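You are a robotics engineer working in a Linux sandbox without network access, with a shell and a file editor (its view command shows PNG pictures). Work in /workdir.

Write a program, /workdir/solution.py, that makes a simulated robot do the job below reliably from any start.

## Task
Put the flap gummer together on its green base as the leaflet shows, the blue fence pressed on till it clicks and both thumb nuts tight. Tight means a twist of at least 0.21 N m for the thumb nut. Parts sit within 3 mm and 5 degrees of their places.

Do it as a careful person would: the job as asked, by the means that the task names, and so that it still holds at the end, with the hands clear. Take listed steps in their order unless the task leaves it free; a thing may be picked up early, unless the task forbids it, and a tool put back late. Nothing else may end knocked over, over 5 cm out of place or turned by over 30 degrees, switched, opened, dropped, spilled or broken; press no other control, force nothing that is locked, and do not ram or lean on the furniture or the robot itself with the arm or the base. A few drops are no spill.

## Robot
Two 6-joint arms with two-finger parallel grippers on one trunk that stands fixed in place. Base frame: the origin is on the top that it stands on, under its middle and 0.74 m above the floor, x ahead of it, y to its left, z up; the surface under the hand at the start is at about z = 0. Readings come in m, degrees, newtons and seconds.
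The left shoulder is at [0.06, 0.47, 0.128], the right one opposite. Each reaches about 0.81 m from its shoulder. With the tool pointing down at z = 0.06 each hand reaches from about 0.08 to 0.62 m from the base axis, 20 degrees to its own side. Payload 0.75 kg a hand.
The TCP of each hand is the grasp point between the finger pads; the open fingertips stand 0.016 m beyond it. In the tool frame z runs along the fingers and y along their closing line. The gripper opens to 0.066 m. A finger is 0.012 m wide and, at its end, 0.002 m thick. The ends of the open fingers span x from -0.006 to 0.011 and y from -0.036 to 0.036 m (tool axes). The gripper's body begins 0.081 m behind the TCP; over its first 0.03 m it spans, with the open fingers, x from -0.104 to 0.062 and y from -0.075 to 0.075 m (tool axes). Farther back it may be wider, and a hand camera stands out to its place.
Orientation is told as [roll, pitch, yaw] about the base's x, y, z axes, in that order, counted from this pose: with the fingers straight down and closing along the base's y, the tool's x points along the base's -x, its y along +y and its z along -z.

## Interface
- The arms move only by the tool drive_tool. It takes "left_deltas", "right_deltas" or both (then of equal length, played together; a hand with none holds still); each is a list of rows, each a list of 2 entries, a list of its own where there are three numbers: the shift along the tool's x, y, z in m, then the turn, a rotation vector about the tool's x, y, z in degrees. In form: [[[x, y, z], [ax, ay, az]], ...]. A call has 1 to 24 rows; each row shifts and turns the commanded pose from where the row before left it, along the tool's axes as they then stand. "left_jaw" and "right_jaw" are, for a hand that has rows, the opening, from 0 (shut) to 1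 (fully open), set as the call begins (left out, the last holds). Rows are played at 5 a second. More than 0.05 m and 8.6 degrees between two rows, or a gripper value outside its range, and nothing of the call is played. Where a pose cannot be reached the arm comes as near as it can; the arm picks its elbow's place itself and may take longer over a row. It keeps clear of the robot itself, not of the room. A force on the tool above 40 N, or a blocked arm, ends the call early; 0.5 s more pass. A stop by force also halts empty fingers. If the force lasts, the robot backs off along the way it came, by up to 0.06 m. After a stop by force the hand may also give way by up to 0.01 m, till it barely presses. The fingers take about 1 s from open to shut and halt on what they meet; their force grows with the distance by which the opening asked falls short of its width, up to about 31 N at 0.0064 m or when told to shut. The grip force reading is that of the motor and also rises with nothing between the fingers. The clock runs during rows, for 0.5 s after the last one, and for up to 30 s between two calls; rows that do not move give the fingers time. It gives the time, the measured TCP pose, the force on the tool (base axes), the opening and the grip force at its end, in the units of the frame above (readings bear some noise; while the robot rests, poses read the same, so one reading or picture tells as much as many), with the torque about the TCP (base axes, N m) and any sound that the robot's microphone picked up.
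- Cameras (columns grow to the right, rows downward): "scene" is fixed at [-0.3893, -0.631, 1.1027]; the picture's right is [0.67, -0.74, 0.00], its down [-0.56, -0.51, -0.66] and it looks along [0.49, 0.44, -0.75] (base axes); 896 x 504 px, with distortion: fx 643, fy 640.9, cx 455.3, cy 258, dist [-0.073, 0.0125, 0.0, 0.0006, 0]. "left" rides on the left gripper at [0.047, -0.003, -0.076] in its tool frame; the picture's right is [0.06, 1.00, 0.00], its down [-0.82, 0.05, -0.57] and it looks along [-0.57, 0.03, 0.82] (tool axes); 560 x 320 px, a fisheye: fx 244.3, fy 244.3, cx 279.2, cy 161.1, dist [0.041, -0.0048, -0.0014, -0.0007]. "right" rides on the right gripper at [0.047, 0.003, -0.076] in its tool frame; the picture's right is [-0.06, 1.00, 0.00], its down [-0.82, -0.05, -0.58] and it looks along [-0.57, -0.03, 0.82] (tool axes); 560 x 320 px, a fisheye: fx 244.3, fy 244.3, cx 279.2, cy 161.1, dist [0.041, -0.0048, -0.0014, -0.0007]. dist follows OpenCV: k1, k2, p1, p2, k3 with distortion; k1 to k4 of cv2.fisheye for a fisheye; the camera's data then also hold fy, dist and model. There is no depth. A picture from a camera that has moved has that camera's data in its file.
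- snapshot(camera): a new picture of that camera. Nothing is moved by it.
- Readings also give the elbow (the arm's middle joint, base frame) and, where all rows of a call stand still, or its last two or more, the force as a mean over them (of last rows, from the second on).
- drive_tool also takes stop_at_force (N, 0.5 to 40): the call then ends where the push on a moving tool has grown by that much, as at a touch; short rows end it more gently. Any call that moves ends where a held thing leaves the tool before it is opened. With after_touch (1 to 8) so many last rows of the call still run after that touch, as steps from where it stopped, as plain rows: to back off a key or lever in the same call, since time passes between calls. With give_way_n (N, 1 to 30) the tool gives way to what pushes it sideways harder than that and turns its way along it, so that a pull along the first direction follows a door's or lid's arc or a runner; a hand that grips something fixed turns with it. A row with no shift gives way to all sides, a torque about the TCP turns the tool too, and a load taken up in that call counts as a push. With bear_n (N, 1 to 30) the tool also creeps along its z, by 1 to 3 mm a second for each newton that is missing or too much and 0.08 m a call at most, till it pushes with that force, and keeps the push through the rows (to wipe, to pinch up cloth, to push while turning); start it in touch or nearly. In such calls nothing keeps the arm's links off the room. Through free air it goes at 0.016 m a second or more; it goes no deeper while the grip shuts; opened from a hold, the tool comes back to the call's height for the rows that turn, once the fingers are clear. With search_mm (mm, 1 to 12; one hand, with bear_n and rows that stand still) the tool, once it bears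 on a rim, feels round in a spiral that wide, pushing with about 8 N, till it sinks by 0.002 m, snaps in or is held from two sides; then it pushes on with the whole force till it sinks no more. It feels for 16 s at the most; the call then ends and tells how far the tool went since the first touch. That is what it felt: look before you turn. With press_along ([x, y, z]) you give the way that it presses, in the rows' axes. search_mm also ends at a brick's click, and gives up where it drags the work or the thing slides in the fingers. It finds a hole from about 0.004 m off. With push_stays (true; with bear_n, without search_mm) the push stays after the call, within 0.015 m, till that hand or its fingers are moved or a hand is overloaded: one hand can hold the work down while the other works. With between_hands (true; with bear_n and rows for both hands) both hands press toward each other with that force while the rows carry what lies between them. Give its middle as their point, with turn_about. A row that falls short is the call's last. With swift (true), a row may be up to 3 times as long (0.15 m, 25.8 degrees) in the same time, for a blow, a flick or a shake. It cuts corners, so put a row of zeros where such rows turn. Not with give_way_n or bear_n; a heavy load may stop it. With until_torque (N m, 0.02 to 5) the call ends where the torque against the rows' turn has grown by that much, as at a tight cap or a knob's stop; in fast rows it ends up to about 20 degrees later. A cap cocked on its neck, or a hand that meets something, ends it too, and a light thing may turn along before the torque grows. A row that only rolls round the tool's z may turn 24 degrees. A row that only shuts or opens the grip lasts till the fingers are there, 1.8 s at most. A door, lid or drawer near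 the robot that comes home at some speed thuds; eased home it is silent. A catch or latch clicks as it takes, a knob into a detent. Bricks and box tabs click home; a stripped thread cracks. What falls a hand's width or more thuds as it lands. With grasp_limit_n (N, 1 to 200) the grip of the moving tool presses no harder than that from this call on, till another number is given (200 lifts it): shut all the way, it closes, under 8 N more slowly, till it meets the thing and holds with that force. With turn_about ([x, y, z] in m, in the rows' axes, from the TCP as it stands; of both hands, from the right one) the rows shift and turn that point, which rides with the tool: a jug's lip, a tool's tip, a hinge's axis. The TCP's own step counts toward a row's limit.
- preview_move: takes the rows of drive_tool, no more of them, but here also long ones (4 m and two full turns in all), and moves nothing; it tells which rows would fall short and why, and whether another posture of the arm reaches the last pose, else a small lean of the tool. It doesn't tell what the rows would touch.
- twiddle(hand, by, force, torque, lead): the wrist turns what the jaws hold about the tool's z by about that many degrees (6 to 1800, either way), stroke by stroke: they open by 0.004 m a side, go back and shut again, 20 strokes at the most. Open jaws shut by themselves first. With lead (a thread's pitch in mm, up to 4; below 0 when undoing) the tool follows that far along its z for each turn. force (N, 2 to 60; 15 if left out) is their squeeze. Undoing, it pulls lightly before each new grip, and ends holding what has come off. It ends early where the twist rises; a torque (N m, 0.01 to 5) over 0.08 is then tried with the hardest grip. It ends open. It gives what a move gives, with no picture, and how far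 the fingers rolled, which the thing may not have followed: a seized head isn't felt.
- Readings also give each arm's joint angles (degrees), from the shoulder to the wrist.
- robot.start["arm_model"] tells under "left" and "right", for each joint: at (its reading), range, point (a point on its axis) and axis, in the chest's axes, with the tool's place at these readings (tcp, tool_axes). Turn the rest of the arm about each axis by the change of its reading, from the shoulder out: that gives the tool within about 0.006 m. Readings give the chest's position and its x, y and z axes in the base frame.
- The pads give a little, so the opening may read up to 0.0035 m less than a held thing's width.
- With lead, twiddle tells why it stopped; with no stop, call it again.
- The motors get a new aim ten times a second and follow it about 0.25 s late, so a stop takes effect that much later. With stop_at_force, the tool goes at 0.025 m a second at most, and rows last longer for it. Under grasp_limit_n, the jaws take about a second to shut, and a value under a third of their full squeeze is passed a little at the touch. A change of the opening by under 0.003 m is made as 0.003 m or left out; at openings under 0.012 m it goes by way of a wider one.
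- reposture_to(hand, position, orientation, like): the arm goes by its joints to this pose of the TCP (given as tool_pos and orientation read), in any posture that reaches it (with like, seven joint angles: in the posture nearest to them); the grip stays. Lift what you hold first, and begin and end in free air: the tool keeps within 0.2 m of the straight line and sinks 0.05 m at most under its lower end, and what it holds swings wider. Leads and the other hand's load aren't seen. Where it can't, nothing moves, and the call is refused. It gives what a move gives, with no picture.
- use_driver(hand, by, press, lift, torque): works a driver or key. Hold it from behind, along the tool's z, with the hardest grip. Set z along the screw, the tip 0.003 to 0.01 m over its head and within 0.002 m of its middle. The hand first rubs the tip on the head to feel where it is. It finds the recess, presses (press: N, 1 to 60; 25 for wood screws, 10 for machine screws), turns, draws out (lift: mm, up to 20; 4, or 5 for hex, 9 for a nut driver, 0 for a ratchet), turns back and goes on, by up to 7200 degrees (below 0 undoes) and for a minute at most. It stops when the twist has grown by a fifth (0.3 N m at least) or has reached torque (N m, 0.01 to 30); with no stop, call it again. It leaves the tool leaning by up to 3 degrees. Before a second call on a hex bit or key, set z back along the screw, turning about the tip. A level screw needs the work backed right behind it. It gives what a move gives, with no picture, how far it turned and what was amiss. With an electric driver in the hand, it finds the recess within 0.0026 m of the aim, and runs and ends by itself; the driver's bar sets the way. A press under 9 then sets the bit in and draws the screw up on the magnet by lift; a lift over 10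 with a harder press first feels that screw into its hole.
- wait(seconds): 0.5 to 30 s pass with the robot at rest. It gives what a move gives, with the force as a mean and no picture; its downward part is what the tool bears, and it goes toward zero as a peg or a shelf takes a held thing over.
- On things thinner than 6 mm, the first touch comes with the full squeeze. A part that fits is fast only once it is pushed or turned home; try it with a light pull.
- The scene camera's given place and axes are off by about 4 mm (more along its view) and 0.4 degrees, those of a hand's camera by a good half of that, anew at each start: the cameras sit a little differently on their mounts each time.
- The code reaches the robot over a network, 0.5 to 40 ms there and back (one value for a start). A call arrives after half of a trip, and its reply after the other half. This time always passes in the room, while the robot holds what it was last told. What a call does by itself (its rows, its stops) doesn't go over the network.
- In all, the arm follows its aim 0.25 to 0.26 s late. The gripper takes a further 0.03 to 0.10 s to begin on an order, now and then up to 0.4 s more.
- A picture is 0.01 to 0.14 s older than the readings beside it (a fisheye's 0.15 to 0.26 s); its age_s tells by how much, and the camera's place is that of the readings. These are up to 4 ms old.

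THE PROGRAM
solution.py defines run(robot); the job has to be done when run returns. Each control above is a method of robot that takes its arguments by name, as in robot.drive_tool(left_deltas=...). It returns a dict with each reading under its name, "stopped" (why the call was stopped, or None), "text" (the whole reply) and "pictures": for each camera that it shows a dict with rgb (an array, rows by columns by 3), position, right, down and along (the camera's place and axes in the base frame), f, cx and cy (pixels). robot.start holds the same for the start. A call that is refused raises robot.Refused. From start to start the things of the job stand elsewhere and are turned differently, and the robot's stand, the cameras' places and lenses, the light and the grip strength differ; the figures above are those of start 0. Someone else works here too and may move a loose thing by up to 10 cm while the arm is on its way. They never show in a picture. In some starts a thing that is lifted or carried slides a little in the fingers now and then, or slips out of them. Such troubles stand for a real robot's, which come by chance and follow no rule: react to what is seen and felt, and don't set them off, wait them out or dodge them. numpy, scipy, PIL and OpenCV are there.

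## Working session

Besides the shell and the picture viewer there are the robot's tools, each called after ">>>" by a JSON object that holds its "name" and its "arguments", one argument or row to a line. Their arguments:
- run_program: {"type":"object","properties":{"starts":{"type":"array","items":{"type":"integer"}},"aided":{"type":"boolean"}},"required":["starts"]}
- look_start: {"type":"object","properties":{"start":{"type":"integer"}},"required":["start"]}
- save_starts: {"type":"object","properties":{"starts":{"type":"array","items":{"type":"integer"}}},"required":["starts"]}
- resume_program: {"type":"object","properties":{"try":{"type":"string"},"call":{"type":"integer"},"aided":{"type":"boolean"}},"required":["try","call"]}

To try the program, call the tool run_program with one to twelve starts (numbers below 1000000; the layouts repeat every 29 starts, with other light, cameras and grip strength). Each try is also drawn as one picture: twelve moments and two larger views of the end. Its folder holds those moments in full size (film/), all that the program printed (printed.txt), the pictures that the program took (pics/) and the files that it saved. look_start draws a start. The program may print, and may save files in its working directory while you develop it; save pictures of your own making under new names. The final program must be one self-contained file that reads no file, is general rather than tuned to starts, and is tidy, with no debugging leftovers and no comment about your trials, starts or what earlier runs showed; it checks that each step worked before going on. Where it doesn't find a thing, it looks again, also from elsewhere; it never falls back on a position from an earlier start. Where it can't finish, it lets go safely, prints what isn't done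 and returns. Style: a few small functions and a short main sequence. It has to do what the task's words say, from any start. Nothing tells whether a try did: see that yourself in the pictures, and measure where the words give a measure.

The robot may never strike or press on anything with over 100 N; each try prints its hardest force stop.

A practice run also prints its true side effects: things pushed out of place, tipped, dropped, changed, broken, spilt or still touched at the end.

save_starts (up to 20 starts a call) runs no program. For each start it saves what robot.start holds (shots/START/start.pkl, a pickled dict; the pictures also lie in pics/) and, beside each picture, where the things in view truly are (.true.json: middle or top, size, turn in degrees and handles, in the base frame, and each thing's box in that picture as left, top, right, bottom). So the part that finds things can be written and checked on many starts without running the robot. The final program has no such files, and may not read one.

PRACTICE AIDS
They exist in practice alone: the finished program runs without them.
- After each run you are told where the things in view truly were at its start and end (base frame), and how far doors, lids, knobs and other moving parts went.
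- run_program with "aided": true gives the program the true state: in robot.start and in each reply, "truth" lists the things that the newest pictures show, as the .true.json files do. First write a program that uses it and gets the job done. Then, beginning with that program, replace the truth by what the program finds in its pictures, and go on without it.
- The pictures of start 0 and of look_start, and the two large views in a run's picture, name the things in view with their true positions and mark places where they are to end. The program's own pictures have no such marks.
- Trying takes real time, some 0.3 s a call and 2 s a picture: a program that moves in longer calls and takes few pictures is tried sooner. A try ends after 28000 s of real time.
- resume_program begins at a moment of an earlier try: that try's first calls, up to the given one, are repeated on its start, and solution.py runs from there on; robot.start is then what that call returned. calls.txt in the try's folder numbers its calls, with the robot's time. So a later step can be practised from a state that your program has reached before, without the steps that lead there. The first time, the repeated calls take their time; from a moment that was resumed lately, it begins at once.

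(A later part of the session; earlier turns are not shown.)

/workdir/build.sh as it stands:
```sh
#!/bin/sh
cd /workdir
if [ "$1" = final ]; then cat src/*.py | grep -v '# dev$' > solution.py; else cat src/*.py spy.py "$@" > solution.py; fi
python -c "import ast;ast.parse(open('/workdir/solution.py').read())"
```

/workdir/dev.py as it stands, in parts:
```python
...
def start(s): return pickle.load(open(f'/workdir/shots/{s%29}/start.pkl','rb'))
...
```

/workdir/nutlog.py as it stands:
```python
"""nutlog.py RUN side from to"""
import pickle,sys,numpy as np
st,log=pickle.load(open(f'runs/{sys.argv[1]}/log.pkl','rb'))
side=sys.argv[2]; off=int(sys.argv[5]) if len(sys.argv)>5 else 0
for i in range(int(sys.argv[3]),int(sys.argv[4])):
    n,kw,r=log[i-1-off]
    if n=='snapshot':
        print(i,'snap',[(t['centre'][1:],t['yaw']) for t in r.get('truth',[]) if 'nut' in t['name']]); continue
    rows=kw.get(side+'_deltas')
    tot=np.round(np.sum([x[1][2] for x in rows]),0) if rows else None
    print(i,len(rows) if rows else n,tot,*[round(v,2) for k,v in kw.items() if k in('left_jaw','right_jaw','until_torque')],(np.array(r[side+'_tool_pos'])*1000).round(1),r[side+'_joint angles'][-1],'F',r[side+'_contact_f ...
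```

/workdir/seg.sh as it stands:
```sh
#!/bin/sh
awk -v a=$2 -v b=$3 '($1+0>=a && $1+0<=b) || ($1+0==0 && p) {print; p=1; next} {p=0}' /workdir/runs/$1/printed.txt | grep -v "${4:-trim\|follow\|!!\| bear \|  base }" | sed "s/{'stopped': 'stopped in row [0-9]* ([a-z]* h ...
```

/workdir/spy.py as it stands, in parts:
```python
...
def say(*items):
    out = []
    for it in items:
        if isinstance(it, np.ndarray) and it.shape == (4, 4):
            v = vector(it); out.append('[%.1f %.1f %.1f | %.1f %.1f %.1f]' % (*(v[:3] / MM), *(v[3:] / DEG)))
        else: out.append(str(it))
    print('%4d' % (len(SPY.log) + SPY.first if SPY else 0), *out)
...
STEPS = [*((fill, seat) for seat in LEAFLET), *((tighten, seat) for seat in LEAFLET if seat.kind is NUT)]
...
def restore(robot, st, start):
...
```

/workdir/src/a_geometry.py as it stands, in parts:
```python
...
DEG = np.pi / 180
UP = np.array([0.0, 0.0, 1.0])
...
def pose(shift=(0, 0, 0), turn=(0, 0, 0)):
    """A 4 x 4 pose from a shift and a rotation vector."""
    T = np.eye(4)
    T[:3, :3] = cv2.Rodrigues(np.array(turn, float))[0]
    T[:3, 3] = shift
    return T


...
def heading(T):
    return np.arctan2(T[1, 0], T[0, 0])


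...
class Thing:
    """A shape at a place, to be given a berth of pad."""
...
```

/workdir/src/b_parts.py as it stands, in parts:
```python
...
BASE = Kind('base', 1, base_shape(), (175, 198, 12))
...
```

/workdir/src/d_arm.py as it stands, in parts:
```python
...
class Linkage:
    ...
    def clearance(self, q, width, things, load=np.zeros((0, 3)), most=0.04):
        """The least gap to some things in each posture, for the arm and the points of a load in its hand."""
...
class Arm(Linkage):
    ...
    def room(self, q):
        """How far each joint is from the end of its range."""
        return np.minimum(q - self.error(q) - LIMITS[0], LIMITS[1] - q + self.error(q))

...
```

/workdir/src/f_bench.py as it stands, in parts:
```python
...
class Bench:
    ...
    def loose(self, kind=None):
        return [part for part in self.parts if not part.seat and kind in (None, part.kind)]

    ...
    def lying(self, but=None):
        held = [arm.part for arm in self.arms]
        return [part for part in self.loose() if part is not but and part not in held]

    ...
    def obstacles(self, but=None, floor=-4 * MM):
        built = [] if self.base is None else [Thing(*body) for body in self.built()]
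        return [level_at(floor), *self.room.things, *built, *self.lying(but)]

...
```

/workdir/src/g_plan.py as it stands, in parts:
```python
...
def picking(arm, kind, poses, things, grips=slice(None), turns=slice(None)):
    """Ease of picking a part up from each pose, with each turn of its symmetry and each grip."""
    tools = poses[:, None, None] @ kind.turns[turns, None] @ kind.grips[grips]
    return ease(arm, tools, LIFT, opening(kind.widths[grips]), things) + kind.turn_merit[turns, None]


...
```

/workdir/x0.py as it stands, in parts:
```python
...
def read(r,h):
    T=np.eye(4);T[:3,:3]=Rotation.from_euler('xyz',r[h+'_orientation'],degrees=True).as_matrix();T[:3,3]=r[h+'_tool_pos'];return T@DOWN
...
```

```bash
cd /workdir && cat tl.py; python tl.py 020_start11 "bearing block" 330 480 | cut -c1-200 | head -50; ./seg.sh 020_start11 334 420
```

```text
"""tl.py RUN name [from to]: timeline of the truth of things with that name, when it changes"""
import sys,pickle
st,log=pickle.load(open(f'/workdir/runs/{sys.argv[1]}/log.pkl','rb')); last=None
lo,hi=(int(sys.argv[3]),int(sys.argv[4])) if len(sys.argv)>3 else (0,1e9)
for n,(name,kw,r) in enumerate(log,1):
    if isinstance(r,dict) and r.get('truth') and lo<=n<=hi:
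        now=sorted((*[round(c*1000) for c in t['centre']],t['yaw'],t.get('tilt')) for t in r['truth'] if any(w in t['name'] for w in sys.argv[2].split(',')))
        if now and now!=last: print(n,name,*now); last=now
330 drive_tool (162, 16, 18, -102.0, 0) (266, -127, 18, 53.0, 0) (313, -22, 30, 90.0, 0) (313, 122, 30, 90.0, 0)
331 drive_tool (161, 15, 18, -102.0, 0) (266, -127, 18, 53.0, 0) (313, -22, 30, 90.0, 0) (313, 122, 30, 90.0, 0)
332 drive_tool (161, 14, 18, -101.0, 0) (266, -127, 18, 53.0, 0) (313, -22, 30, 90.0, 0) (313, 122, 30, 90.0, 0)
343 drive_tool (161, 16, 18, -100.0, 0) (266, -127, 18, 53.0, 0) (313, -22, 30, 90.0, 0) (313, 122, 30, 90.0, 0)
344 drive_tool (161, 16, 81, -101.0, 0) (266, -127, 18, 53.0, 0) (313, -22, 30, 90.0, 0) (313, 122, 30, 90.0, 0)
346 drive_tool (266, -127, 18, 53.0, 0) (313, -22, 30, 90.0, 0) (313, 122, 30, 90.0, 0) (314, 123, 171, -90.0, 1)
348 drive_tool (266, -127, 18, 53.0, 0) (313, -22, 30, 90.0, 0) (313, 122, 30, 90.0, 0) (313, 122, 150, -90.0, 0)
350 drive_tool (266, -127, 18, 53.0, 0) (313, -22, 30, 90.0, 0) (313, 121, 150, -90.0, 1) (313, 122, 30, 90.0, 0)
351 drive_tool (266, -127, 18, 53.0, 0) (313, -22, 30, 90.0, 0) (313, 121, 140, -89.0, 1) (313, 122, 30, 90.0, 0)
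352 drive_tool (266, -127, 18, 53.0, 0) (313, -22, 30, 90.0, 0) (313, 121, 129, -90.0, 1) (313, 122, 30, 90.0, 0)
353 drive_tool (266, -127, 18, 53.0, 0) (313, -22, 30, 90.0, 0) (313, 122, 30, 90.0, 0) (313, 122, 125, -90.0, 1)
354 drive_tool (266, -127, 18, 53.0, 0) (312, 122, 92, -90.0, 3) (313, -22, 30, 90.0, 0) (313, 122, 30, 90.0, 0)
355 drive_tool (266, -127, 18, 53.0, 0) (312, 122, 80, -90.0, 1) (313, -22, 30, 90.0, 0) (313, 122, 30, 90.0, 0)
356 drive_tool (266, -127, 18, 53.0, 0) (312, 122, 69, -90.0, 1) (313, -22, 30, 90.0, 0) (313, 122, 30, 90.0, 0)
357 drive_tool (266, -127, 18, 53.0, 0) (312, 122, 67, -90.0, 1) (313, -22, 30, 90.0, 0) (313, 122, 30, 90.0, 0)
358 drive_tool (266, -127, 18, 53.0, 0) (312, 122, 67, -89.0, 1) (313, -22, 30, 90.0, 0) (313, 122, 30, 90.0, 0)
359 drive_tool (266, -127, 18, 53.0, 0) (312, 122, 67, -91.0, 1) (313, -22, 30, 90.0, 0) (313, 122, 30, 90.0, 0)
361 drive_tool (266, -127, 18, 53.0, 0) (312, 122, 30, 90.0, 0) (312, 123, 67, -91.0, 1) (313, -22, 30, 90.0, 0)
362 drive_tool (266, -127, 18, 53.0, 0) (312, 122, 30, 90.0, 0) (313, -22, 30, 90.0, 0) (313, 122, 67, -89.0, 0)
363 drive_tool (266, -127, 18, 53.0, 0) (312, 122, 30, 90.0, 0) (313, -22, 30, 90.0, 0) (313, 122, 81, -88.0, 0)
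364 drive_tool (266, -127, 18, 53.0, 0) (312, 122, 30, 90.0, 0) (313, -22, 30, 90.0, 0) (317, 109, 79, -45.0, 3)
376 drive_tool (267, -127, 18, 52.0, 0) (312, 122, 30, 90.0, 0) (313, -22, 30, 90.0, 0) (317, 109, 79, -45.0, 3)
377 drive_tool (266, -128, 75, 53.0, 0) (312, 122, 30, 90.0, 0) (313, -22, 30, 90.0, 0) (317, 109, 79, -45.0, 3)
379 drive_tool (295, -46, 181, -122.0, 4) (312, 122, 30, 90.0, 0) (313, -22, 30, 90.0, 0) (317, 109, 79, -45.0, 3)
380 drive_tool (311, -20, 171, -90.0, 0) (312, 122, 30, 90.0, 0) (313, -22, 30, 90.0, 0) (317, 109, 79, -45.0, 3)
382 drive_tool (311, -22, 151, -90.0, 0) (312, 122, 30, 90.0, 0) (313, -22, 30, 90.0, 0) (317, 109, 79, -45.0, 3)
384 drive_tool (312, -21, 143, -90.0, 1) (312, 122, 30, 90.0, 0) (313, -22, 30, 90.0, 0) (317, 109, 79, -45.0, 3)
385 drive_tool (311, -22, 130, -90.0, 0) (312, 122, 30, 90.0, 0) (313, -22, 30, 90.0, 0) (317, 109, 79, -45.0, 3)
386 drive_tool (311, -22, 122, -90.0, 0) (312, 122, 30, 90.0, 0) (313, -22, 30, 90.0, 0) (317, 109, 79, -45.0, 3)
387 drive_tool (311, -22, 106, -90.0, 0) (312, 122, 30, 90.0, 0) (313, -22, 30, 90.0, 0) (317, 109, 79, -45.0, 3)
388 drive_tool (311, -22, 96, -90.0, 0) (312, 122, 30, 90.0, 0) (313, -22, 30, 90.0, 0) (317, 109, 79, -45.0, 3)
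389 drive_tool (312, -22, 84, -90.0, 0) (312, 122, 30, 90.0, 0) (313, -22, 30, 90.0, 0) (317, 109, 79, -45.0, 3)
390 drive_tool (311, -22, 71, -90.0, 0) (312, 122, 30, 90.0, 0) (313, -22, 30, 90.0, 0) (317, 109, 79, -45.0, 3)
391 drive_tool (312, -21, 69, -90.0, 0) (312, 122, 30, 90.0, 0) (313, -22, 30, 90.0, 0) (318, 109, 79, -44.0, 3)
392 drive_tool (312, -22, 68, -90.0, 3) (312, 122, 30, 90.0, 0) (313, -22, 30, 90.0, 0) (317, 109, 79, -45.0, 3)
393 drive_tool (311, -21, 69, -89.0, 0) (312, 122, 30, 90.0, 0) (313, -22, 30, 90.0, 0) (317, 109, 78, -48.0, 3)
394 drive_tool (311, -22, 69, -89.0, 1) (312, 122, 30, 90.0, 0) (313, -22, 30, 90.0, 0) (315, 113, 69, -58.0, 2)
395 drive_tool (311, -22, 69, -91.0, 0) (312, 122, 30, 90.0, 0) (313, -22, 30, 90.0, 0) (315, 112, 69, -58.0, 2)
398 drive_tool (312, -22, 69, -90.0, 1) (312, 122, 30, 90.0, 0) (313, -22, 30, 90.0, 0) (315, 112, 69, -58.0, 2)
399 drive_tool (311, -22, 71, -90.0, 0) (312, 122, 30, 90.0, 0) (313, -22, 30, 90.0, 0) (315, 112, 69, -58.0, 2)
400 drive_tool (312, -22, 69, -90.0, 1) (312, 122, 30, 90.0, 0) (313, -22, 30, 90.0, 0) (315, 112, 69, -58.0, 2)
419 drive_tool (312, -22, 69, -90.0, 1) (312, 122, 30, 90.0, 0) (313, -22, 30, 90.0, 0) (315, 113, 69, -59.0, 2)
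423 drive_tool (312, -22, 69, -90.0, 2) (312, 122, 30, 90.0, 0) (313, -22, 30, 90.0, 0) (314, 112, 69, -60.0, 3)
424 drive_tool (312, -22, 68, -90.0, 2) (312, 122, 30, 90.0, 0) (313, -22, 30, 90.0, 0) (315, 112, 69, -59.0, 2)
425 drive_tool (312, -22, 69, -90.0, 1) (312, 122, 30, 90.0, 0) (313, -22, 30, 90.0, 0) (313, 115, 69, -68.0, 2)
426 drive_tool (312, -22, 68, -90.0, 2) (312, 122, 30, 90.0, 0) (313, -22, 30, 90.0, 0) (313, 114, 69, -64.0, 0)
427 drive_tool (313, -22, 30, 90.0, 0) (313, -22, 69, -90.0, 2) (313, 115, 69, -70.0, 2) (313, 122, 30, 90.0, 0)
428 drive_tool (313, -22, 30, 90.0, 0) (313, -22, 68, -90.0, 2) (313, 122, 30, 90.0, 0) (314, 115, 69, -69.0, 1)
429 drive_tool (313, -22, 30, 90.0, 0) (313, -22, 69, -90.0, 2) (313, 122, 30, 90.0, 0) (314, 116, 69, -69.0, 1)
430 drive_tool (313, -22, 30, 90.0, 0) (313, -22, 68, -90.0, 2) (313, 115, 69, -69.0, 2) (313, 122, 30, 90.0, 0)
 334 MOVE bearing block left score -0.2 seat grip [20.0 0.0 41.1 | 0.0 6.0 0.0] from [166.1 17.0 -0.1 | 0.0 0.0 -11.7] to [313.9 126.1 48.5 | 0.0 0.0 0.3]
 342    grasp miss [1.1 0.1 1.0 | 0.4 -0.0 0.1]
 343    width 17.4 [0.7 0.0 -1.0 | 0.0 -0.2 0.0]
 345    held 0.59 170 [0.5 0.0 -2.8 | 0.3 -0.1 -0.6]
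 347    held 0.63 184 [0.5 0.0 -2.9 | 0.1 -0.1 -0.6]
 347   over entry [1.2 2.1 24.9 | -0.1 0.1 0.0]
 349    held 0.64 188 [0.5 0.1 -2.8 | 0.3 0.0 -0.5]
 349   over entry [0.7 0.5 4.2 | 0.2 0.4 -0.0]
 351   dipped [0.2 0.1 -5.4 | 1.1 1.5 0.0] F [-2.6, 3.9, -1.3] 
 352    lowered 63 [0.2 0.1 64.6 | 0.1 0.0 -0.0] F [3.6, -5.3, 0.3] 
 353    lowered 51 [0.0 0.2 60.0 | -0.5 -0.2 -0.4] F [0.2, 0.7, 14.8] 
 354   caught 0 [0.1 0.2 26.4 | -2.9 -1.3 -0.4] F [-0.8, -0.2, 0.8] it sank and bears again, or is held from two sides
 355    lowered 14 [-0.3 0.4 15.2 | 0.2 0.0 -0.2] F [-4.6, 6.2, -0.6] 
 356    lowered 2 [-0.7 0.6 3.4 | 0.2 0.3 -0.2] F [-1.3, -0.6, 3.1] 
 357    lowered -1 [-0.5 0.3 1.5 | 0.1 0.1 -0.1] F [0.0, -0.1, 10.3] 
 358   caught 1 [-1.1 0.5 1.3 | -1.1 -0.7 2.3] F [-4.3, -6.0, 6.0] {': [-0.0009, 0.0017, -0.0001]}
 359    lowered -1 [-0.8 1.1 1.6 | 0.1 0.5 0.3] F [-10.9, 1.7, 5.5] 
 360    lowered -4 [-0.8 1.0 1.4 | -0.0 0.5 0.2] F [-4.7, -3.6, 15.0] 
 365   check base 0.70 part 0.54 0.41 106 [2.0 0.3 -0.1 | -0.6 0.3 0.2]
 365 MOVE bearing block right score -1.1 seat grip [7.0 0.0 41.1 | -9.4 -0.0 179.8] from [269.4 -124.9 -0.5 | 0.0 0.0 143.3] to [314.6 -18.1 48.5 | 0.0 0.0 0.3]
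 375    grasp miss [-0.6 -1.0 -0.5 | 0.1 0.0 -0.2]
 376    width 17.4 [-0.3 0.0 -1.8 | 0.0 0.0 0.0]
 378    held 0.59 139 [-0.2 -0.2 -1.9 | -0.0 -0.4 0.2]
 381    held 0.63 143 [-0.2 -0.1 -2.0 | -0.0 -0.2 0.3]
 381   over entry [-0.5 1.8 23.8 | 0.4 0.0 -0.5]
 383    held 0.62 139 [-0.3 -0.1 -2.0 | -0.0 -0.2 0.2]
 383   over entry [-0.1 -0.0 4.7 | -0.3 0.3 0.3]
 384   dipped [0.5 0.2 -3.4 | -0.9 0.6 0.3] F [0.5, 1.2, 1.6] 
 385    lowered 65 [0.1 -0.1 64.2 | -0.3 -0.0 0.1] F [5.4, 8.9, 0.6] 
 386    lowered 53 [0.3 0.2 56.6 | 0.1 0.1 -0.1] F [2.5, 5.8, 0.2] 
 387    lowered 41 [0.2 -0.7 40.7 | 0.0 -0.0 0.1] F [1.0, 0.1, 0.8] 
 388    lowered 29 [0.3 -0.7 30.7 | -0.0 -0.0 -0.2] F [1.0, 1.2, 3.2] 
 389    lowered 17 [0.4 -0.6 18.4 | -0.0 -0.0 -0.3] F [1.1, 0.3, 0.6] 
 390    lowered 5 [0.6 -0.6 5.2 | -0.1 0.0 -0.2] F [1.7, 0.6, 1.7] 
 391    lowered -1 [1.2 -0.2 3.0 | -0.0 -0.2 -0.1] F [1.7, 1.3, 9.9] 
 392   caught 0 [1.9 -0.3 2.6 | 1.5 -2.3 0.2] F [2.2, -3.1, 2.6] {': [-0.0007, -0.0012, -0.0001]}
 393    lowered -1 [0.8 -0.4 2.8 | 0.1 -0.3 0.4] F [0.2, -8.4, 7.4] 
 394   caught 1 [1.0 -0.2 2.4 | 1.5 -0.9 1.5] F [6.5, 6.4, 1.2] {': [0.0, -0.001, -0.0003]}
 395    lowered -1 [1.0 -1.1 2.8 | 0.2 -0.1 0.1] F [4.9, -1.6, 4.1] 
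 396    lowered -4 [1.0 -1.2 2.7 | 0.2 -0.1 -0.3] F [9.3, 8.4, 13.1] 
 401   check base 0.78 part 0.84 0.75 143 [0.1 0.1 3.1 | 0.4 0.5 0.0]
 401 MOVE rubber roller left score -1.5 seat grip [5.2 0.0 9.0 | 0.0 13.0 0.0] from [635.2 365.6 12.3 | -0.2 0.1 115.9] to [313.7 53.4 80.0 | 0.0 0.0 90.2]
 411    grasp miss [0.7 0.3 0.2 | -0.1 0.3 -0.0]
 412    width 35.1 [1.5 0.0 -1.3 | 0.0 0.5 0.0]
 414    held 0.97 234 [1.5 0.2 -1.4 | 0.0 0.4 -0.1]
 416    held 0.97 241 [1.6 0.1 -1.6 | 0.0 0.7 -0.2]
 416   over entry [-0.8 0.8 53.9 | 0.4 0.3 0.1]
 418    held 0.97 241 [1.7 0.2 -1.9 | 0.0 1.0 -0.2]
 418   over entry [-1.3 -0.6 6.5 | 0.2 0.2 -0.1]
```

```bash
cd /workdir && python nutlog.py 020_start11 left 355 366; python show.py 020_start11 365; python tl.py 020_start11 "gumming" 300 366 | tail -8
```

```text
355 3 -1.0 [332.6 119.2 101.5] 50.6 F [-4.6, 6.2, -0.6] T -0.06 w 0.0174 33.7 
356 3 -0.0 [332.4 119.3  89.6] 50.2 F [-1.3, -0.6, 3.1] T 0.01 w 0.0174 33.6 
357 1 -0.0 [332.5 119.1  87.7] 50.4 F [0.0, -0.1, 10.3] T -0.27 w 0.0174 32.3 
358 4 0 [331.4 121.   87.8] 52.3 F [-4.3, -6.0, 6.0] T 0.04 w 0.0174 32.8 
359 2 3.0 [332.5 120.1  87.7] 50.4 F [-10.9, 1.7, 5.5] T 0.23 w 0.0174 33.2 
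360 2 -0.0 [332.5 120.   87.5] 50.3 F [-4.7, -3.6, 15.0] T 0.16 w 0.0174 33.4 
361 1 -1.0 [332.5 120.3  87.7] 50.3 F [-5.9, -4.6, 0.6] T 0.14 w 0.0174 33.4 
362 2 0 0.41 [338.  125.8  87.8] 50.0 F [-4.7, -2.1, -1.1] T 0.01 w 0.0279 2.0 
363 4 -1.0 [338.8 126.  102.4] 50.0 F [-2.7, -6.4, -6.3] T -0.02 w 0.0282 3.1 
364 8 0.0 [349.8 137.3 190.9] 51.6 F [-0.4, 0.3, -2.9] T -0.05 w 0.0273 0.2 
365 snap [([-0.221, 0.008], -161.0), ([-0.141, 0.008], 73.0)]
300 snapshot (313, 40, 44, -90.0, 23)
364 drive_tool (313, 40, 44, -90.0, 22)
```

View /workdir/v/a.png

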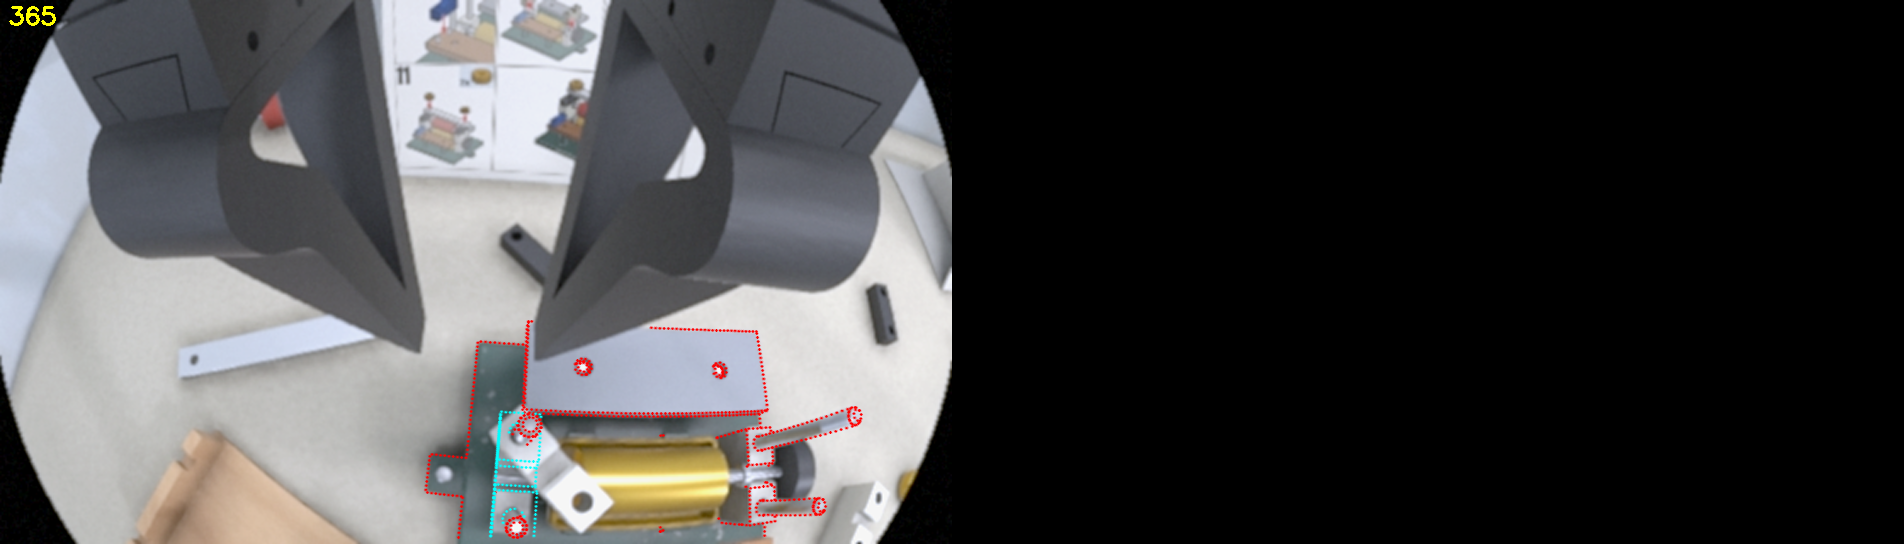

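```bash
cd /workdir && grep -l preview *.py runs/*/calls.txt 2>/dev/null | head; cat > solution.py <<'E'
def run(robot):
    r = robot.drive_tool(left_deltas=[[[0,0,0.02],[0,0,0]]]*2)
    print(r['left_tool_pos'], r['left_orientation'])
    for rows in ([[[0,0,0],[0,0,0]]], [[[0,0,0.01],[0,0,0]]], [[[-1.0,0,0],[0,0,0]]], [[[0,0,0],[0,0,170]],[[0,0,0],[0,0,170]]], [[[0,0,0.6],[0,0,0]]]):
        p = robot.preview_move(left_deltas=rows)
        print(rows, {k: v for k, v in p.items() if k not in ('truth','pictures','text')})
E
```

```text
lag.py
x3.py
runs/009_start0/calls.txt
runs/011_start0/calls.txt
```

>>> {"name": "run_program", "arguments": {
  "starts": [0],
  "aided": true
}}

```text
start 0: the program ran to its end; ended at 1 s after 6 calls; force stops 0; side effects: none; picture: runs/021_start0/film.png
truly, at the start (base frame, m): paste pan middle [0.393, 0.221, 0.011], turned -101.0 degrees; bearing block middle [0.193, -0.211, 0.018], turned -76.0 degrees; bearing block middle [0.434, -0.018, 0.018], turned -172.0 degrees; bearing block middle [0.116, -0.027, 0.018], turned -172.0 degrees; bearing block middle [0.33, -0.198, 0.018], turned 66.0 degrees; gumming roller middle [0.589, 0.28, 0.028], turned -42.0 degrees; rubber roller middle [0.22, 0.276, 0.03], turned -100.0 degrees; feed board middle [0.31, 0.463, 0.01], turned -124.0 degrees; delivery board middle [0.579, 0.281, 0.005], turned -50.0 degrees; bearing cap middle [0.427, -0.218, 0.008], turned 86.0 degrees; bearing cap middle [0.037, -0.179, 0.008], turned -64.0 degrees; tie bar middle [0.498, 0.1, 0.005], turned -96.0 degrees; paper fence middle [0.375, -0.379, 0.008], turned -90.0 degrees; thumb nut middle [0.113, -0.206, 0.008], turned 162.0 degrees; thumb nut middle [0.294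, -0.335, 0.008], turned -180.0 degrees; roller rest middle [0.184, 0.282, 0.018], turned -100.0 degrees
truly, at the end (base frame, m): paste pan middle [0.393, 0.221, 0.011], turned -101.0 degrees; bearing block middle [0.193, -0.211, 0.018], turned -76.0 degrees; bearing block middle [0.434, -0.018, 0.018], turned -172.0 degrees; bearing block middle [0.116, -0.027, 0.018], turned -172.0 degrees; bearing block middle [0.33, -0.198, 0.018], turned 66.0 degrees; gumming roller middle [0.589, 0.28, 0.028], turned -42.0 degrees; rubber roller middle [0.22, 0.276, 0.03], turned -100.0 degrees; feed board middle [0.31, 0.463, 0.01], turned -124.0 degrees; delivery board middle [0.579, 0.281, 0.005], turned -50.0 degrees; bearing cap middle [0.427, -0.218, 0.008], turned 86.0 degrees; bearing cap middle [0.037, -0.179, 0.008], turned -64.0 degrees; tie bar middle [0.498, 0.1, 0.005], turned -96.0 degrees; paper fence middle [0.375, -0.379, 0.008], turned -90.0 degrees; thumb nut middle [0.113, -0.206, 0.008], turned 162.0 degrees; thumb nut middle [0.294, -0.335, 0.008], turned -180.0 degrees; roller rest middle [0.184, 0.282, 0.018], turned -100.0 degrees
[0.3413, 0.0922, 0.2187] [1.6, 1.2, -0.4]
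[[[0, 0, 0], [0, 0, 0]]] {'stopped': None, 'every row is in reach': ''}
[[[0, 0, 0.01], [0, 0, 0]]] {'stopped': None, 'every row is in reach': ''}
[[[-1.0, 0, 0], [0, 0, 0]]] {'stopped': None, 'left hand would fall short': 'row 1 (row 1: the arm is stretched; short by 0.917 m and 0.0 degrees; no clear posture reaches the last pose from here)'}
[[[0, 0, 0], [0, 0, 170]], [[0, 0, 0], [0, 0, 170]]] {'stopped': None, 'left hand would fall short': 'row 2 (row 2: joint 6 at its end (1 is at the shoulder); short by 0.002 m and 111.0 degrees; another posture of the arm reaches the last pose)'}
[[[0, 0, 0.6], [0, 0, 0]]] {'stopped': None, 'left hand would fall short': 'row 1 (row 1: joint 2 at its end (1 is at the shoulder); short by 0.092 m and 0.0 degrees; no clear posture reaches the last pose from here)'}
```

```bash
cd /workdir && sed -n '355,362p' runs/020_start11/calls.txt | cut -c1-200; cat > solution.py <<'E'
import numpy as np
S=[[0,0,0],[0,0,0]]
def show(tag, r):
    print(tag, (np.array(r['left_tool_pos'])*1000).round(1), r['left_orientation'], r['left_contact_force'], r['left_wrist_torque'], (r['stopped'] or '')[:150], [(t['centre'],t['yaw']) for t in r['truth'] if 'bearing block' in t['name'] and t['centre'][2]>0.05])
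def run(robot):
    r = robot.start; show('start', r)
    try:
        r = robot.reposture_to(hand='left', position=r['left_tool_pos'], orientation=r['left_orientation'], like=r['left_joint angles'])
        show('repost', r); print(r['t'] - robot.start['t'])
    except robot.Refused as e:
        print('refused', e)
    r = robot.drive_tool(left_deltas=[S]*2); show('still', r)
    r = robot.drive_tool(left_deltas=[S]*2, left_jaw=0.7); show('open', r)
    r = robot.drive_tool(left_deltas=[[[0,0,-0.01],[0,0,0]]]*5); show('up', r)
E
```

```text
355 540.3 s drive_tool
356 541.5 s drive_tool
357 542.2 s drive_tool
358 558.9 s drive_tool
359 559.8 s drive_tool
360 560.7 s drive_tool
361 561.4 s drive_tool
362 562.5 s drive_tool
```

>>> {"name": "resume_program", "arguments": {
  "try": "020_start11",
  "call": 358,
  "aided": true
}}

```text
start 11: the program ran to its end; ended at 564 s after 4 calls; force stops 0; side effects: none; picture: runs/022_start11/film.png
truly, at the start (base frame, m): paste pan middle [0.475, -0.008, 0.011], turned 110.0 degrees; bearing block middle [0.266, -0.127, 0.018], turned 53.0 degrees; bearing block middle [0.121, 0.012, 0.018], turned 69.0 degrees; bearing block middle [0.2, -0.217, 0.018], turned -25.0 degrees; bearing block middle [0.391, -0.159, 0.018], turned -10.0 degrees; gumming roller middle [0.076, 0.273, 0.021], turned -9.0 degrees; rubber roller middle [0.635, 0.36, 0.018], turned 116.0 degrees; feed board middle [0.25, 0.488, 0.01], turned -178.0 degrees; delivery board middle [0.518, 0.352, 0.005], turned -85.0 degrees; bearing cap middle [0.467, 0.115, 0.008], turned -44.0 degrees; bearing cap middle [0.436, -0.217, 0.008], turned 84.0 degrees; tie bar middle [0.383, 0.296, 0.005], turned 109.0 degrees;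 paper fence middle [0.364, -0.078, 0.008], turned -95.0 degrees; thumb nut middle [0.277, -0.221, 0.008], turned -161.0 degrees; thumb nut middle [0.057, -0.141, 0.008], turned 73.0 degrees; roller rest middle [0.225, 0.279, 0.018], turned -114.0 degrees
truly, at the end (base frame, m): paste pan middle [0.312, 0.049, 0.023], turned 90.0 degrees; bearing block middle [0.266, -0.127, 0.018], turned 53.0 degrees; bearing block middle [0.313, 0.122, 0.03], turned 90.0 degrees; bearing block middle [0.313, -0.022, 0.03], turned 90.0 degrees; bearing block middle [0.312, 0.122, 0.067], turned -89.0 degrees; gumming roller middle [0.313, 0.04, 0.044], turned -90.0 degrees; rubber roller middle [0.635, 0.36, 0.018], turned 116.0 degrees; feed board middle [0.252, 0.05, 0.062], turned -90.0 degrees; delivery board middle [0.372, 0.05, 0.057], turned -90.0 degrees; bearing cap middle [0.467, 0.115, 0.008], turned -44.0 degrees; bearing cap middle [0.436, -0.217, 0.008], turned 84.0 degrees; tie bar middle [0.383, 0.296, 0.005], turned 109.0 degrees; paper fence middle [0.253, 0.108, 0.07], turned -90.0 degrees; thumb nut middle [0.277, -0.221, 0.008], turned -161.0 degrees; thumb nut middle [0.057, -0.141, 0.008], turned 73.0 degrees; roller rest middle [0.225, 0.279, 0.018], turned -114.0 degrees
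start [331.4 121.   88. ] [-1.2, 4.2, 3.4] [-3.4, -6.3, 5.4] [0.17, -0.03, 0.07]  [([0.312, 0.122, 0.067], -89.0)]
repost [331.5 120.8  88.1] [-1.3, 4.2, 3.4] [0.1, -0.5, 7.2] [0.11, -0.01, 0.0]  [([0.312, 0.122, 0.067], -89.0)]
0.7000000000000455
still [331.5 120.7  88. ] [-1.3, 4.2, 3.4] [-0.1, 0.4, 8.0] [0.07, -0.03, -0.02]  [([0.312, 0.122, 0.067], -89.0)]
open [331.3 121.   88.2] [-1.2, 4.2, 3.4] [-1.0, 1.2, 0.2] [-0.02, -0.03, 0.0]  [([0.312, 0.122, 0.067], -89.0)]
up [329.7 124.3 120.4] [0.9, 5.9, 3.1] [0.8, 0.2, -2.7] [-0.07, -0.01, -0.03]  [([0.312, 0.122, 0.067], -89.0)]
```

```bash
cd /workdir && python tl.py 020_start5 "bearing cap" 470 566 | cut -c1-120 | awk 'NR<14 || NR%4==0' | head -40; ./seg.sh 020_start5 470 500; python show.py 020_start5 486 488 490
```

```text
470 snapshot (76, -239, 8, 25.0, 0) (263, 122, 142, -90.0, 0)
471 drive_tool (76, -239, 8, 25.0, 0) (263, 122, 132, -90.0, 1)
472 drive_tool (76, -239, 8, 25.0, 0) (263, 122, 121, -89.0, 1)
473 drive_tool (76, -239, 8, 25.0, 0) (262, 122, 108, -89.0, 1)
474 drive_tool (76, -239, 8, 25.0, 0) (262, 122, 96, -90.0, 1)
475 drive_tool (76, -239, 8, 25.0, 0) (262, 122, 95, -90.0, 1)
476 drive_tool (76, -239, 8, 25.0, 0) (262, 123, 95, -91.0, 3)
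477 drive_tool (76, -239, 8, 25.0, 0) (262, 123, 95, -90.0, 1)
479 drive_tool (76, -239, 8, 25.0, 0) (262, 123, 95, -90.0, 2)
480 drive_tool (76, -239, 8, 25.0, 0) (262, 123, 95, -90.0, 1)
481 drive_tool (76, -239, 8, 25.0, 0) (262, 123, 112, -90.0, 2)
482 drive_tool (76, -239, 8, 25.0, 0) (255, 114, 104, -82.0, 67)
509 drive_tool (75, -239, 8, 24.0, 0) (255, 114, 104, -82.0, 67)
514 drive_tool (255, 114, 104, -82.0, 67) (420, 0, 17, 9.0, 3)
518 drive_tool (255, 114, 104, -82.0, 67) (421, 3, 9, 9.0, 2)
533 drive_tool (255, 114, 104, -82.0, 67) (262, 121, 163, -90.0, 3)
540 drive_tool (254, 113, 101, -75.0, 61) (264, 121, 136, -90.0, 2)
544 drive_tool (246, 100, 83, -69.0, 66) (262, 123, 115, -90.0, 2)
 470    held 0.44 92 [0.1 -0.2 0.5 | 0.1 0.3 -0.3]
 470   over entry [0.6 0.4 5.4 | 0.1 -0.2 -0.3]
 471   dipped [0.7 -0.1 -5.1 | 1.3 0.6 -0.3] F [-1.8, 2.4, 0.3] 
 472    lowered 27 [0.9 -0.3 28.2 | -0.1 -0.0 0.2] F [3.6, -5.4, 1.2] 
 473    lowered 15 [0.1 -0.0 14.8 | -0.1 -0.1 0.2] F [0.0, 0.2, 1.6] 
 474    lowered 3 [0.3 -0.0 3.4 | -0.1 -0.1 -0.1] F [0.5, -1.6, 1.7] 
 475    lowered -1 [-0.1 -0.2 1.8 | -0.2 -0.1 0.0] F [2.6, -0.6, 9.2] 
 476   caught 0 [0.2 0.3 1.4 | -1.5 -0.3 -0.9] F [0.8, -9.9, 3.9] {': [0.0003, 0.0009, -0.0003]}
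 477    lowered -1 [-0.0 0.5 1.5 | -0.1 -0.0 -0.0] F [-2.4, -4.3, 2.0] 
 478    lowered -4 [0.1 0.5 1.4 | -0.1 -0.0 -0.0] F [1.2, -8.7, 9.7] 
 483   check base 0.72 part 0.26 0.74 38 [0.9 -4.3 -0.0 | -0.6 -0.1 0.5]
 485   check base 0.70 part 0.24 0.68 32 [1.3 -1.6 1.7 | -0.4 0.0 -5.3]
 487   check base 0.78 part 0.30 0.66 36 [0.6 5.6 -0.4 | 2.0 0.2 0.5]
the bearing cap does not sit right
 490 MOVE bearing cap left score -1.0 seat grip [19.2 0.0 19.5 | 0.0 13.0 0.0] from [262.5 121.2 86.0 | 0.0 0.0 -0.6] to [261.8 121.1 85.0 | 0.0 0.0 -0.6]
the bearing cap is not where it was
 499 MOVE bearing cap right score -10.0 relay grip [15.9 0.0 21.4 | 42.0 0.0 175.0] from [68.7 -236.1 -1.5 | 0.0 0.0 114.7] to [420.0 -2.1 0.0 | 0.0 0.0 -82.0]Traceback (most recent call last):
  File "/workdir/show.py", line 32, in <module>
    im=R.picture(int(x)-first,3 if crop else 1.7,refit); ims.append(cv2.resize(im[250:850,480:1200],None,fx=.8,fy=.8) if crop else im)
  File "/workdir/show.py", line 17, in picture
    v=s.view(n); best={}
  File "/workdir/show.py", line 8, in view
    name,kw,r=s.log[n-1]; side=kw['camera']; f=s.at(n)[0]
                               ~~^^^^^^^^^^
KeyError: 'camera'
```

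View /workdir/v/a.png

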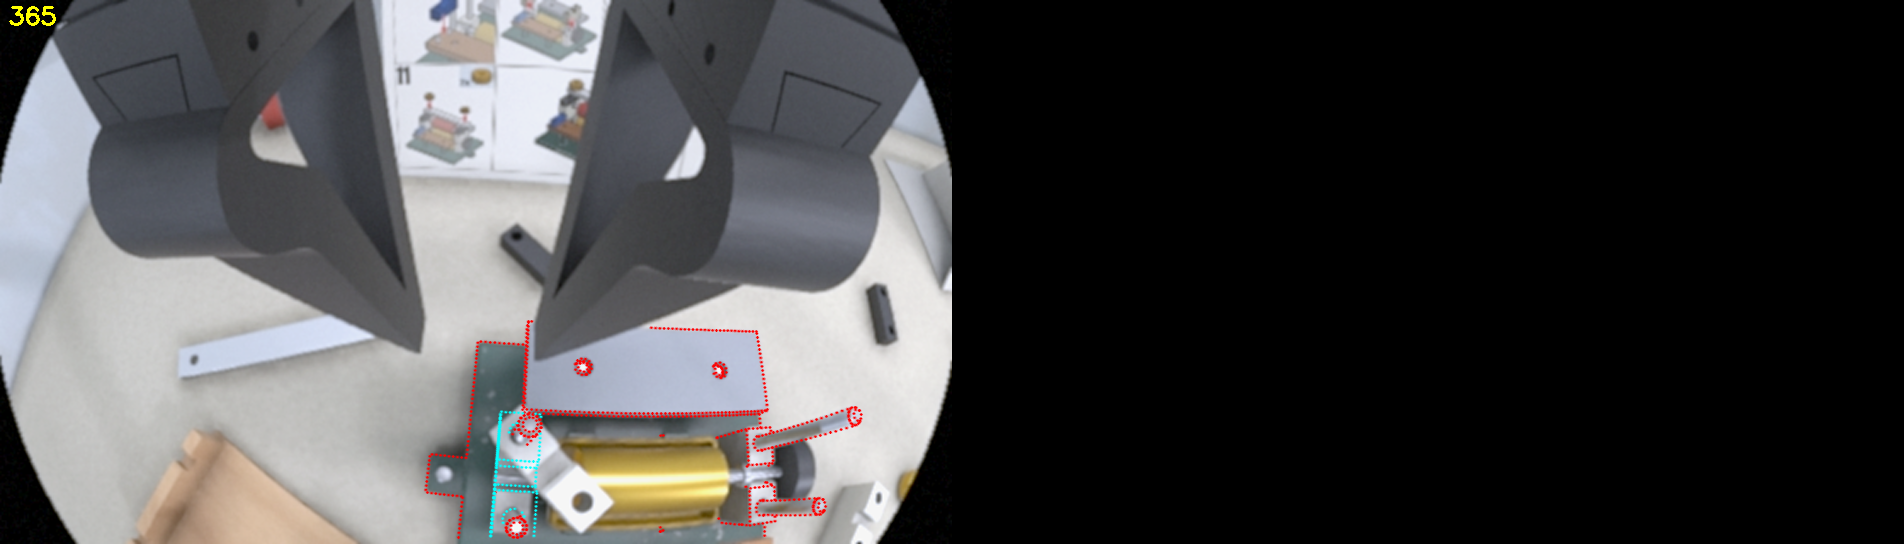

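```bash
cd /workdir && ./seg.sh 020_start5 167 195 'trim\|!!\| bear \|  base '; grep -n "gumming roller \[" runs/020_start5/printed.txt; python tl.py 020_start7 "gumming" 228 241;  ./seg.sh 020_start7 222 240; grep -n snapshot runs/020_start5/calls.txt | awk -F: '$1>165 && $1<196' | cut -d' ' -f1 | tr '\n' ' '; python show.py 020_start5 171 195
```

```text
 167   check base 0.80 part 0.82 0.75 88 [-1.6 -0.2 -0.7 | 0.1 1.8 0.2]
 167 MOVE gumming roller left score -0.0 seat grip [8.0 0.0 12.5 | 0.0 0.0 0.0] from [222.7 326.3 20.7 | -3.5 3.7 87.8] to [260.2 49.0 43.5 | -0.0 -0.0 -90.5]
 171    follow 0.70 0.35 168 [3.1 -1.8 2.2 | -0.2 -1.8 0.0]
 173    follow 0.62 0.33 161 [0.0 0.6 3.6 | 0.1 0.3 -0.2]
 175    follow 0.57 0.27 175 [1.0 -0.1 2.7 | -1.0 -4.5 -0.6]
 177    grasp miss [0.2 -0.2 -0.6 | 0.2 -4.2 -0.3]
 178    width 35.2 [0.5 0.0 -1.2 | 0.0 -4.1 0.0]
 180    held 0.56 166 [0.6 0.1 -1.6 | -0.0 -3.8 -0.3]
 183    held 0.58 168 [0.5 0.1 -1.5 | -0.0 -4.8 -0.3]
 183   over entry [-0.5 -0.9 89.1 | 0.3 -1.0 -0.3]
 185    held 0.55 121 [0.5 0.2 -1.3 | -0.0 -5.3 -0.3]
 185   over entry [1.0 -1.0 12.9 | 0.2 -0.9 -0.2]
 187    held 0.41 71 [0.3 0.2 -1.1 | -0.0 -5.4 -0.2]
 187   over entry [1.1 -0.2 5.2 | 0.2 -0.4 -0.1]
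 188   dipped [-0.1 -0.7 -5.8 | -0.4 0.7 -0.0] F [-1.0, 1.7, -2.9] 
 189    lowered -1 [-1.0 -0.9 -0.2 | -0.2 0.4 0.0] F [1.3, -5.6, 0.0] 
 190    lowered -4 [-0.9 -0.9 -0.3 | -0.1 0.1 0.1] F [-0.4, -0.5, 10.1] 
 195   check base 0.82 part 0.49 0.49 51 [-1.1 -0.4 -0.6 | 0.0 0.0 0.5]
 195 MOVE feed board left score -0.0 seat grip [-3.0 0.0 18.0 | 0.0 0.0 180.0] from [305.6 498.5 -1.5 | -0.0 -0.0 -146.2] to [200.3 49.3 52.0 | 0.0 0.0 89.5]
4:  58 gumming roller [222.7 326.3 20.7 | -3.5 3.7 87.8]
228 snapshot (311, 42, 142, -90.0, 26)
229 drive_tool (310, 41, 61, -90.0, 25)
231 drive_tool (313, 40, 60, -90.0, 26)
232 drive_tool (312, 42, 60, -90.0, 26)
233 drive_tool (311, 43, 48, -90.0, 25)
234 drive_tool (312, 40, 44, -90.0, 25)
237 drive_tool (312, 40, 44, -90.0, 24)
 223    grasp miss [0.9 -1.9 -0.7 | 1.1 0.6 -0.1]
 224    width 35.4 [1.5 0.0 -0.7 | 0.0 0.7 0.0]
 226    held 0.86 237 [1.8 0.1 -1.5 | -0.0 1.0 0.2]
 228    held 0.91 253 [2.3 0.1 -2.4 | -0.0 1.5 0.2]
 228   over entry [-0.3 -1.5 87.0 | -0.3 0.8 -0.0]
 230    held 0.76 146 [2.2 0.0 -1.9 | -0.0 1.2 0.2]
 230   over entry [1.0 -1.8 6.6 | -0.3 -0.1 0.2]
 233   dipped [-1.0 -0.7 -6.7 | -0.4 1.2 -0.3] F [-2.0, 4.8, -0.2] 
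 234    lowered -1 [2.0 -0.2 1.4 | 0.2 -0.5 -0.1] F [3.5, -4.7, -0.3] 
 235    lowered -4 [2.1 -0.0 0.5 | 0.2 -0.6 -0.1] F [-1.8, 2.4, 7.4] 
 240   check base 0.85 part 0.82 0.72 60 [1.2 0.4 -0.3 | -0.0 0.3 -0.1]
 240 MOVE feed board left score -0.0 seat grip [-3.0 0.0 18.0 | 0.0 0.0 180.0] from [279.3 495.1 -0.5 | -0.0 -0.0 -168.7] to [254.3 50.3 52.0 | 0.0 0.0 90.3]
167:167 171:171 173:173 175:175 180:180 183:183 185:185 187:187 195:195 
```

View /workdir/v/a.png

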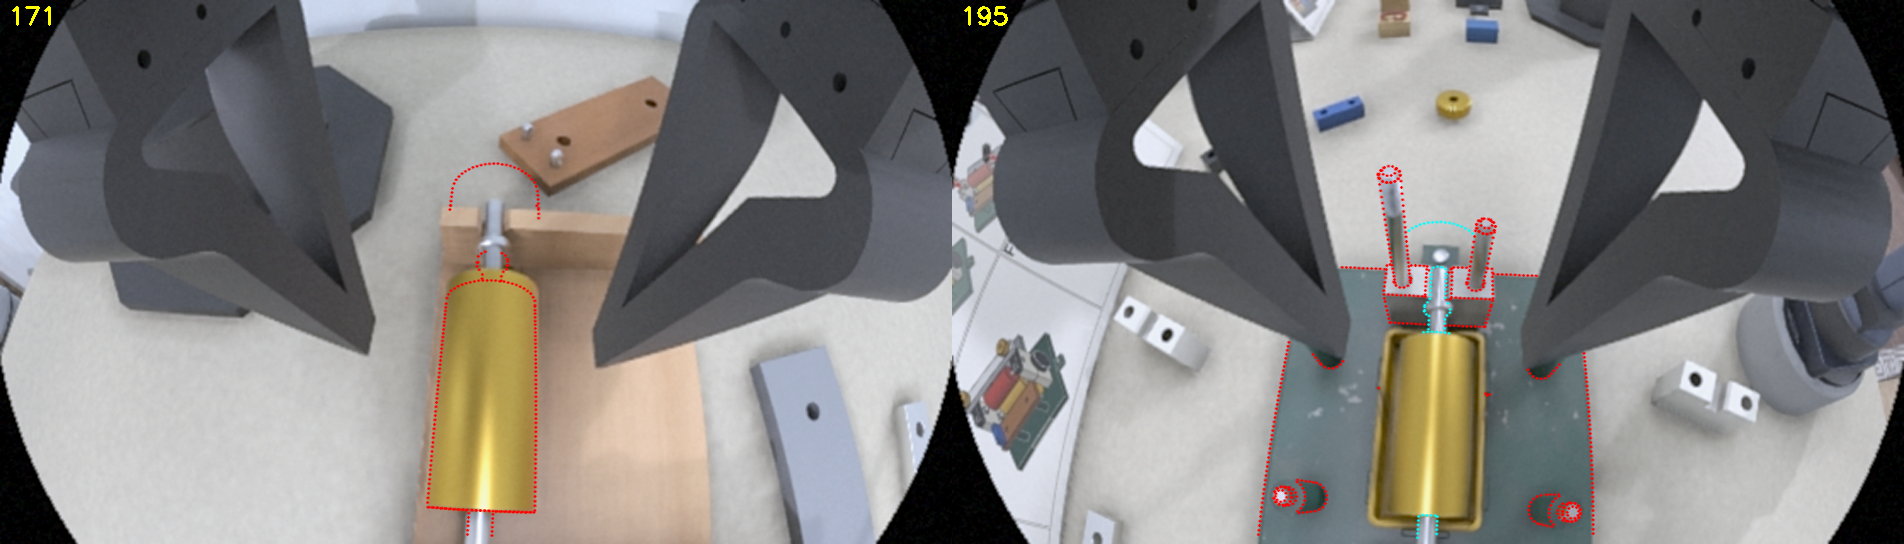

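```bash
cd /workdir && ./build.sh && cat simplan.py | head -60; cat > why.py <<'E'
"""why.py RUN step: why planning is hard"""
import sys,pickle
exec(open('/workdir/solution.py').read())
class R: Refused=Exception
def load(run,k):
    start,log=pickle.load(open(f'/workdir/runs/{run}/log.pkl','rb')); st=pickle.load(open(f'/workdir/runs/{run}/check.pkl','rb'))[k]
    r=R(); r.start=[x[2] for x in log[:st['call']] if x[0]=='drive_tool'][-1]
    return restore(r,st,start),start
def chart(b,name='v/a.png'):
    im=np.dstack([b.room.bare*120+60]*3).astype(np.uint8)
    for t,c in [(t,(0,0,255)) for t in b.room.things]+[(Thing(BASE.shape,b.base),(0,200,0))]+[(p,(255,150,0)) for p in b.lying()]:
        m=clearance((b.room.cells+0.015*UP)[:,:,None],0,[t])<0.004
        im[m]=(im[m]*.4+np.array(c)*.6)
    im=cv2.resize(im.transpose(1,0,2)[::-1,::-1],None,fx=3,fy=3,interpolation=cv2.INTER_NEAREST); cv2.imwrite(name,im)
if __name__=='__main__':
    b,start=load(sys.argv[1],int(sys.argv[2])); seat=STEPS[int(sys.argv[2])][1]
    print('corner',b.room.corner,'sheets',[(t.pose[:2,3].round(3),round(heading(t.pose)/DEG)) for t in b.room.things[len(b.room.robot)+1:]])
    for part in b.loose(seat.kind):
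        say(part.kind.name,part.pose)
        things=b.obstacles(part)
        for arm in b.arms:
            f=lambda th:(picking(arm,part.kind,part.pose[None],th)+part.kind.merit).max()
            print(arm.side,(arm.offsets/DEG).round(1),'all %.1f none %.1f'%(f(things),f(things[:1])))
            if np.isfinite(f(things[:1])):
              for i,t in enumerate(things[1:]):
                s=f([things[0],t])
                if s<f(things[:1])-1: print('   blocked by',i,getattr(getattr(t,'kind',None),'name',None),t.pose[:3,3].round(3),'%.1f'%s)
    chart(b)
E
python why.py 020_start8 3; python why.py 020_start2 3
```

```text
from dev import *
ALL=pickle.load(open('alltruth.pkl','rb'))
FOUND=pickle.load(open('found.pkl','rb'))
def truth_bench(s):
    b=Bench(Fake(start(s))); 
    g=spot(b.scene,BASE,np.array([.3,0]),.4)
    b.base=flat(*g[0][1][:2,3]) if g else flat(.26,.1)
    if s in FOUND:
        base,arms=calibrated(s); b.base=base
        for l in survey_log(s): b.room.chart(replay(arms[l['h']],l))
    for t in ALL[s]:
        k=KN[t['name']]; T=true_pose(t)
        if not k.rolls: T[2,3]=0
        b.parts.append(Part(k,T))
    if s in FOUND:
        for name,T in FOUND[s]:
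            k=KN[name]
            if k.rolls or name=='feed board':
                b.parts=[p for p in b.parts if p.kind is not k]
            if missing(b,k) and not claimed(b,k,T): b.parts.append(Part(k,T))
    b.headroom=.035; b.room.erase([Thing(BASE.shape,b.base),*b.parts])
    return b
survey_log=survey
def describe(m):
    k=m.part.kind; G=k.turns[m.turn]@k.grips[m.grip]; lean=np.arccos(-G[2,2])/DEG
    return f"{k.name[-5:] if not k.rolls else k.name[:3]}/{m.arm.side[0]}{'' if m.seat else '*'}" + (f"({m.score:.0f},{lean:.0f}°,w{k.widths[m.grip]*1e3:.0f})" if m.score<-8 or lean>15 else '')
if __name__=='__main__':
  for s in map(int,sys.argv[1:]):
    t0=time.time(); b=truth_bench(s); out=[]
    for seat in LEAFLET:
        if not b.loose(seat.kind):
            p=Part(seat.kind,np.eye(4)); p.seat=seat; b.parts.append(p); out.append('?'); continue
        for k in range(8):
            m=next_move(b,seat)
            if not m.part:
                p=b.loose(seat.kind)[0]; out.append(f'FAIL[{seat.kind.name} {(p.middle*1e3).round()} {heading(p.pose)/DEG:.0f}]'); p.seat=seat; break
            out.append(describe(m))
            if m.seat: m.part.seat=seat; break
            m.part.pose=m.goal
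        else: out.append('LOOP'); b.loose(seat.kind)[0].seat=seat
    print(s,f'{time.time()-t0:.0f}s',' '.join(out),flush=True)
corner [0.745 0.645] sheets [(array([ 0.47 , -0.555]), -2), (array([0.545, 0.04 ]), 4)]
   0 gumming roller [54.1 161.0 7.1 | -2.1 1.6 106.3]
left [-0.1 -0.2  0.6  0.4  0.2  3.1  0.4] all -inf none -inf
right [-0.5 -0.   0.   1.1  0.9 -2.1  0.3] all -inf none -inf
corner [0.75  0.795] sheets [(array([ 0.475, -0.41 ]), -2), (array([0.545, 0.175]), 2)]
   0 gumming roller [670.2 405.0 -9.4 | -2.1 -0.9 -134.0]
left [-1.2 -0.2  0.5  1.6 -2.3 -1.8  0.2] all -inf none -inf
right [ 0.2  0.3 -0.3 -0.5  0.9 -1.8  0. ] all -inf none -inf
```

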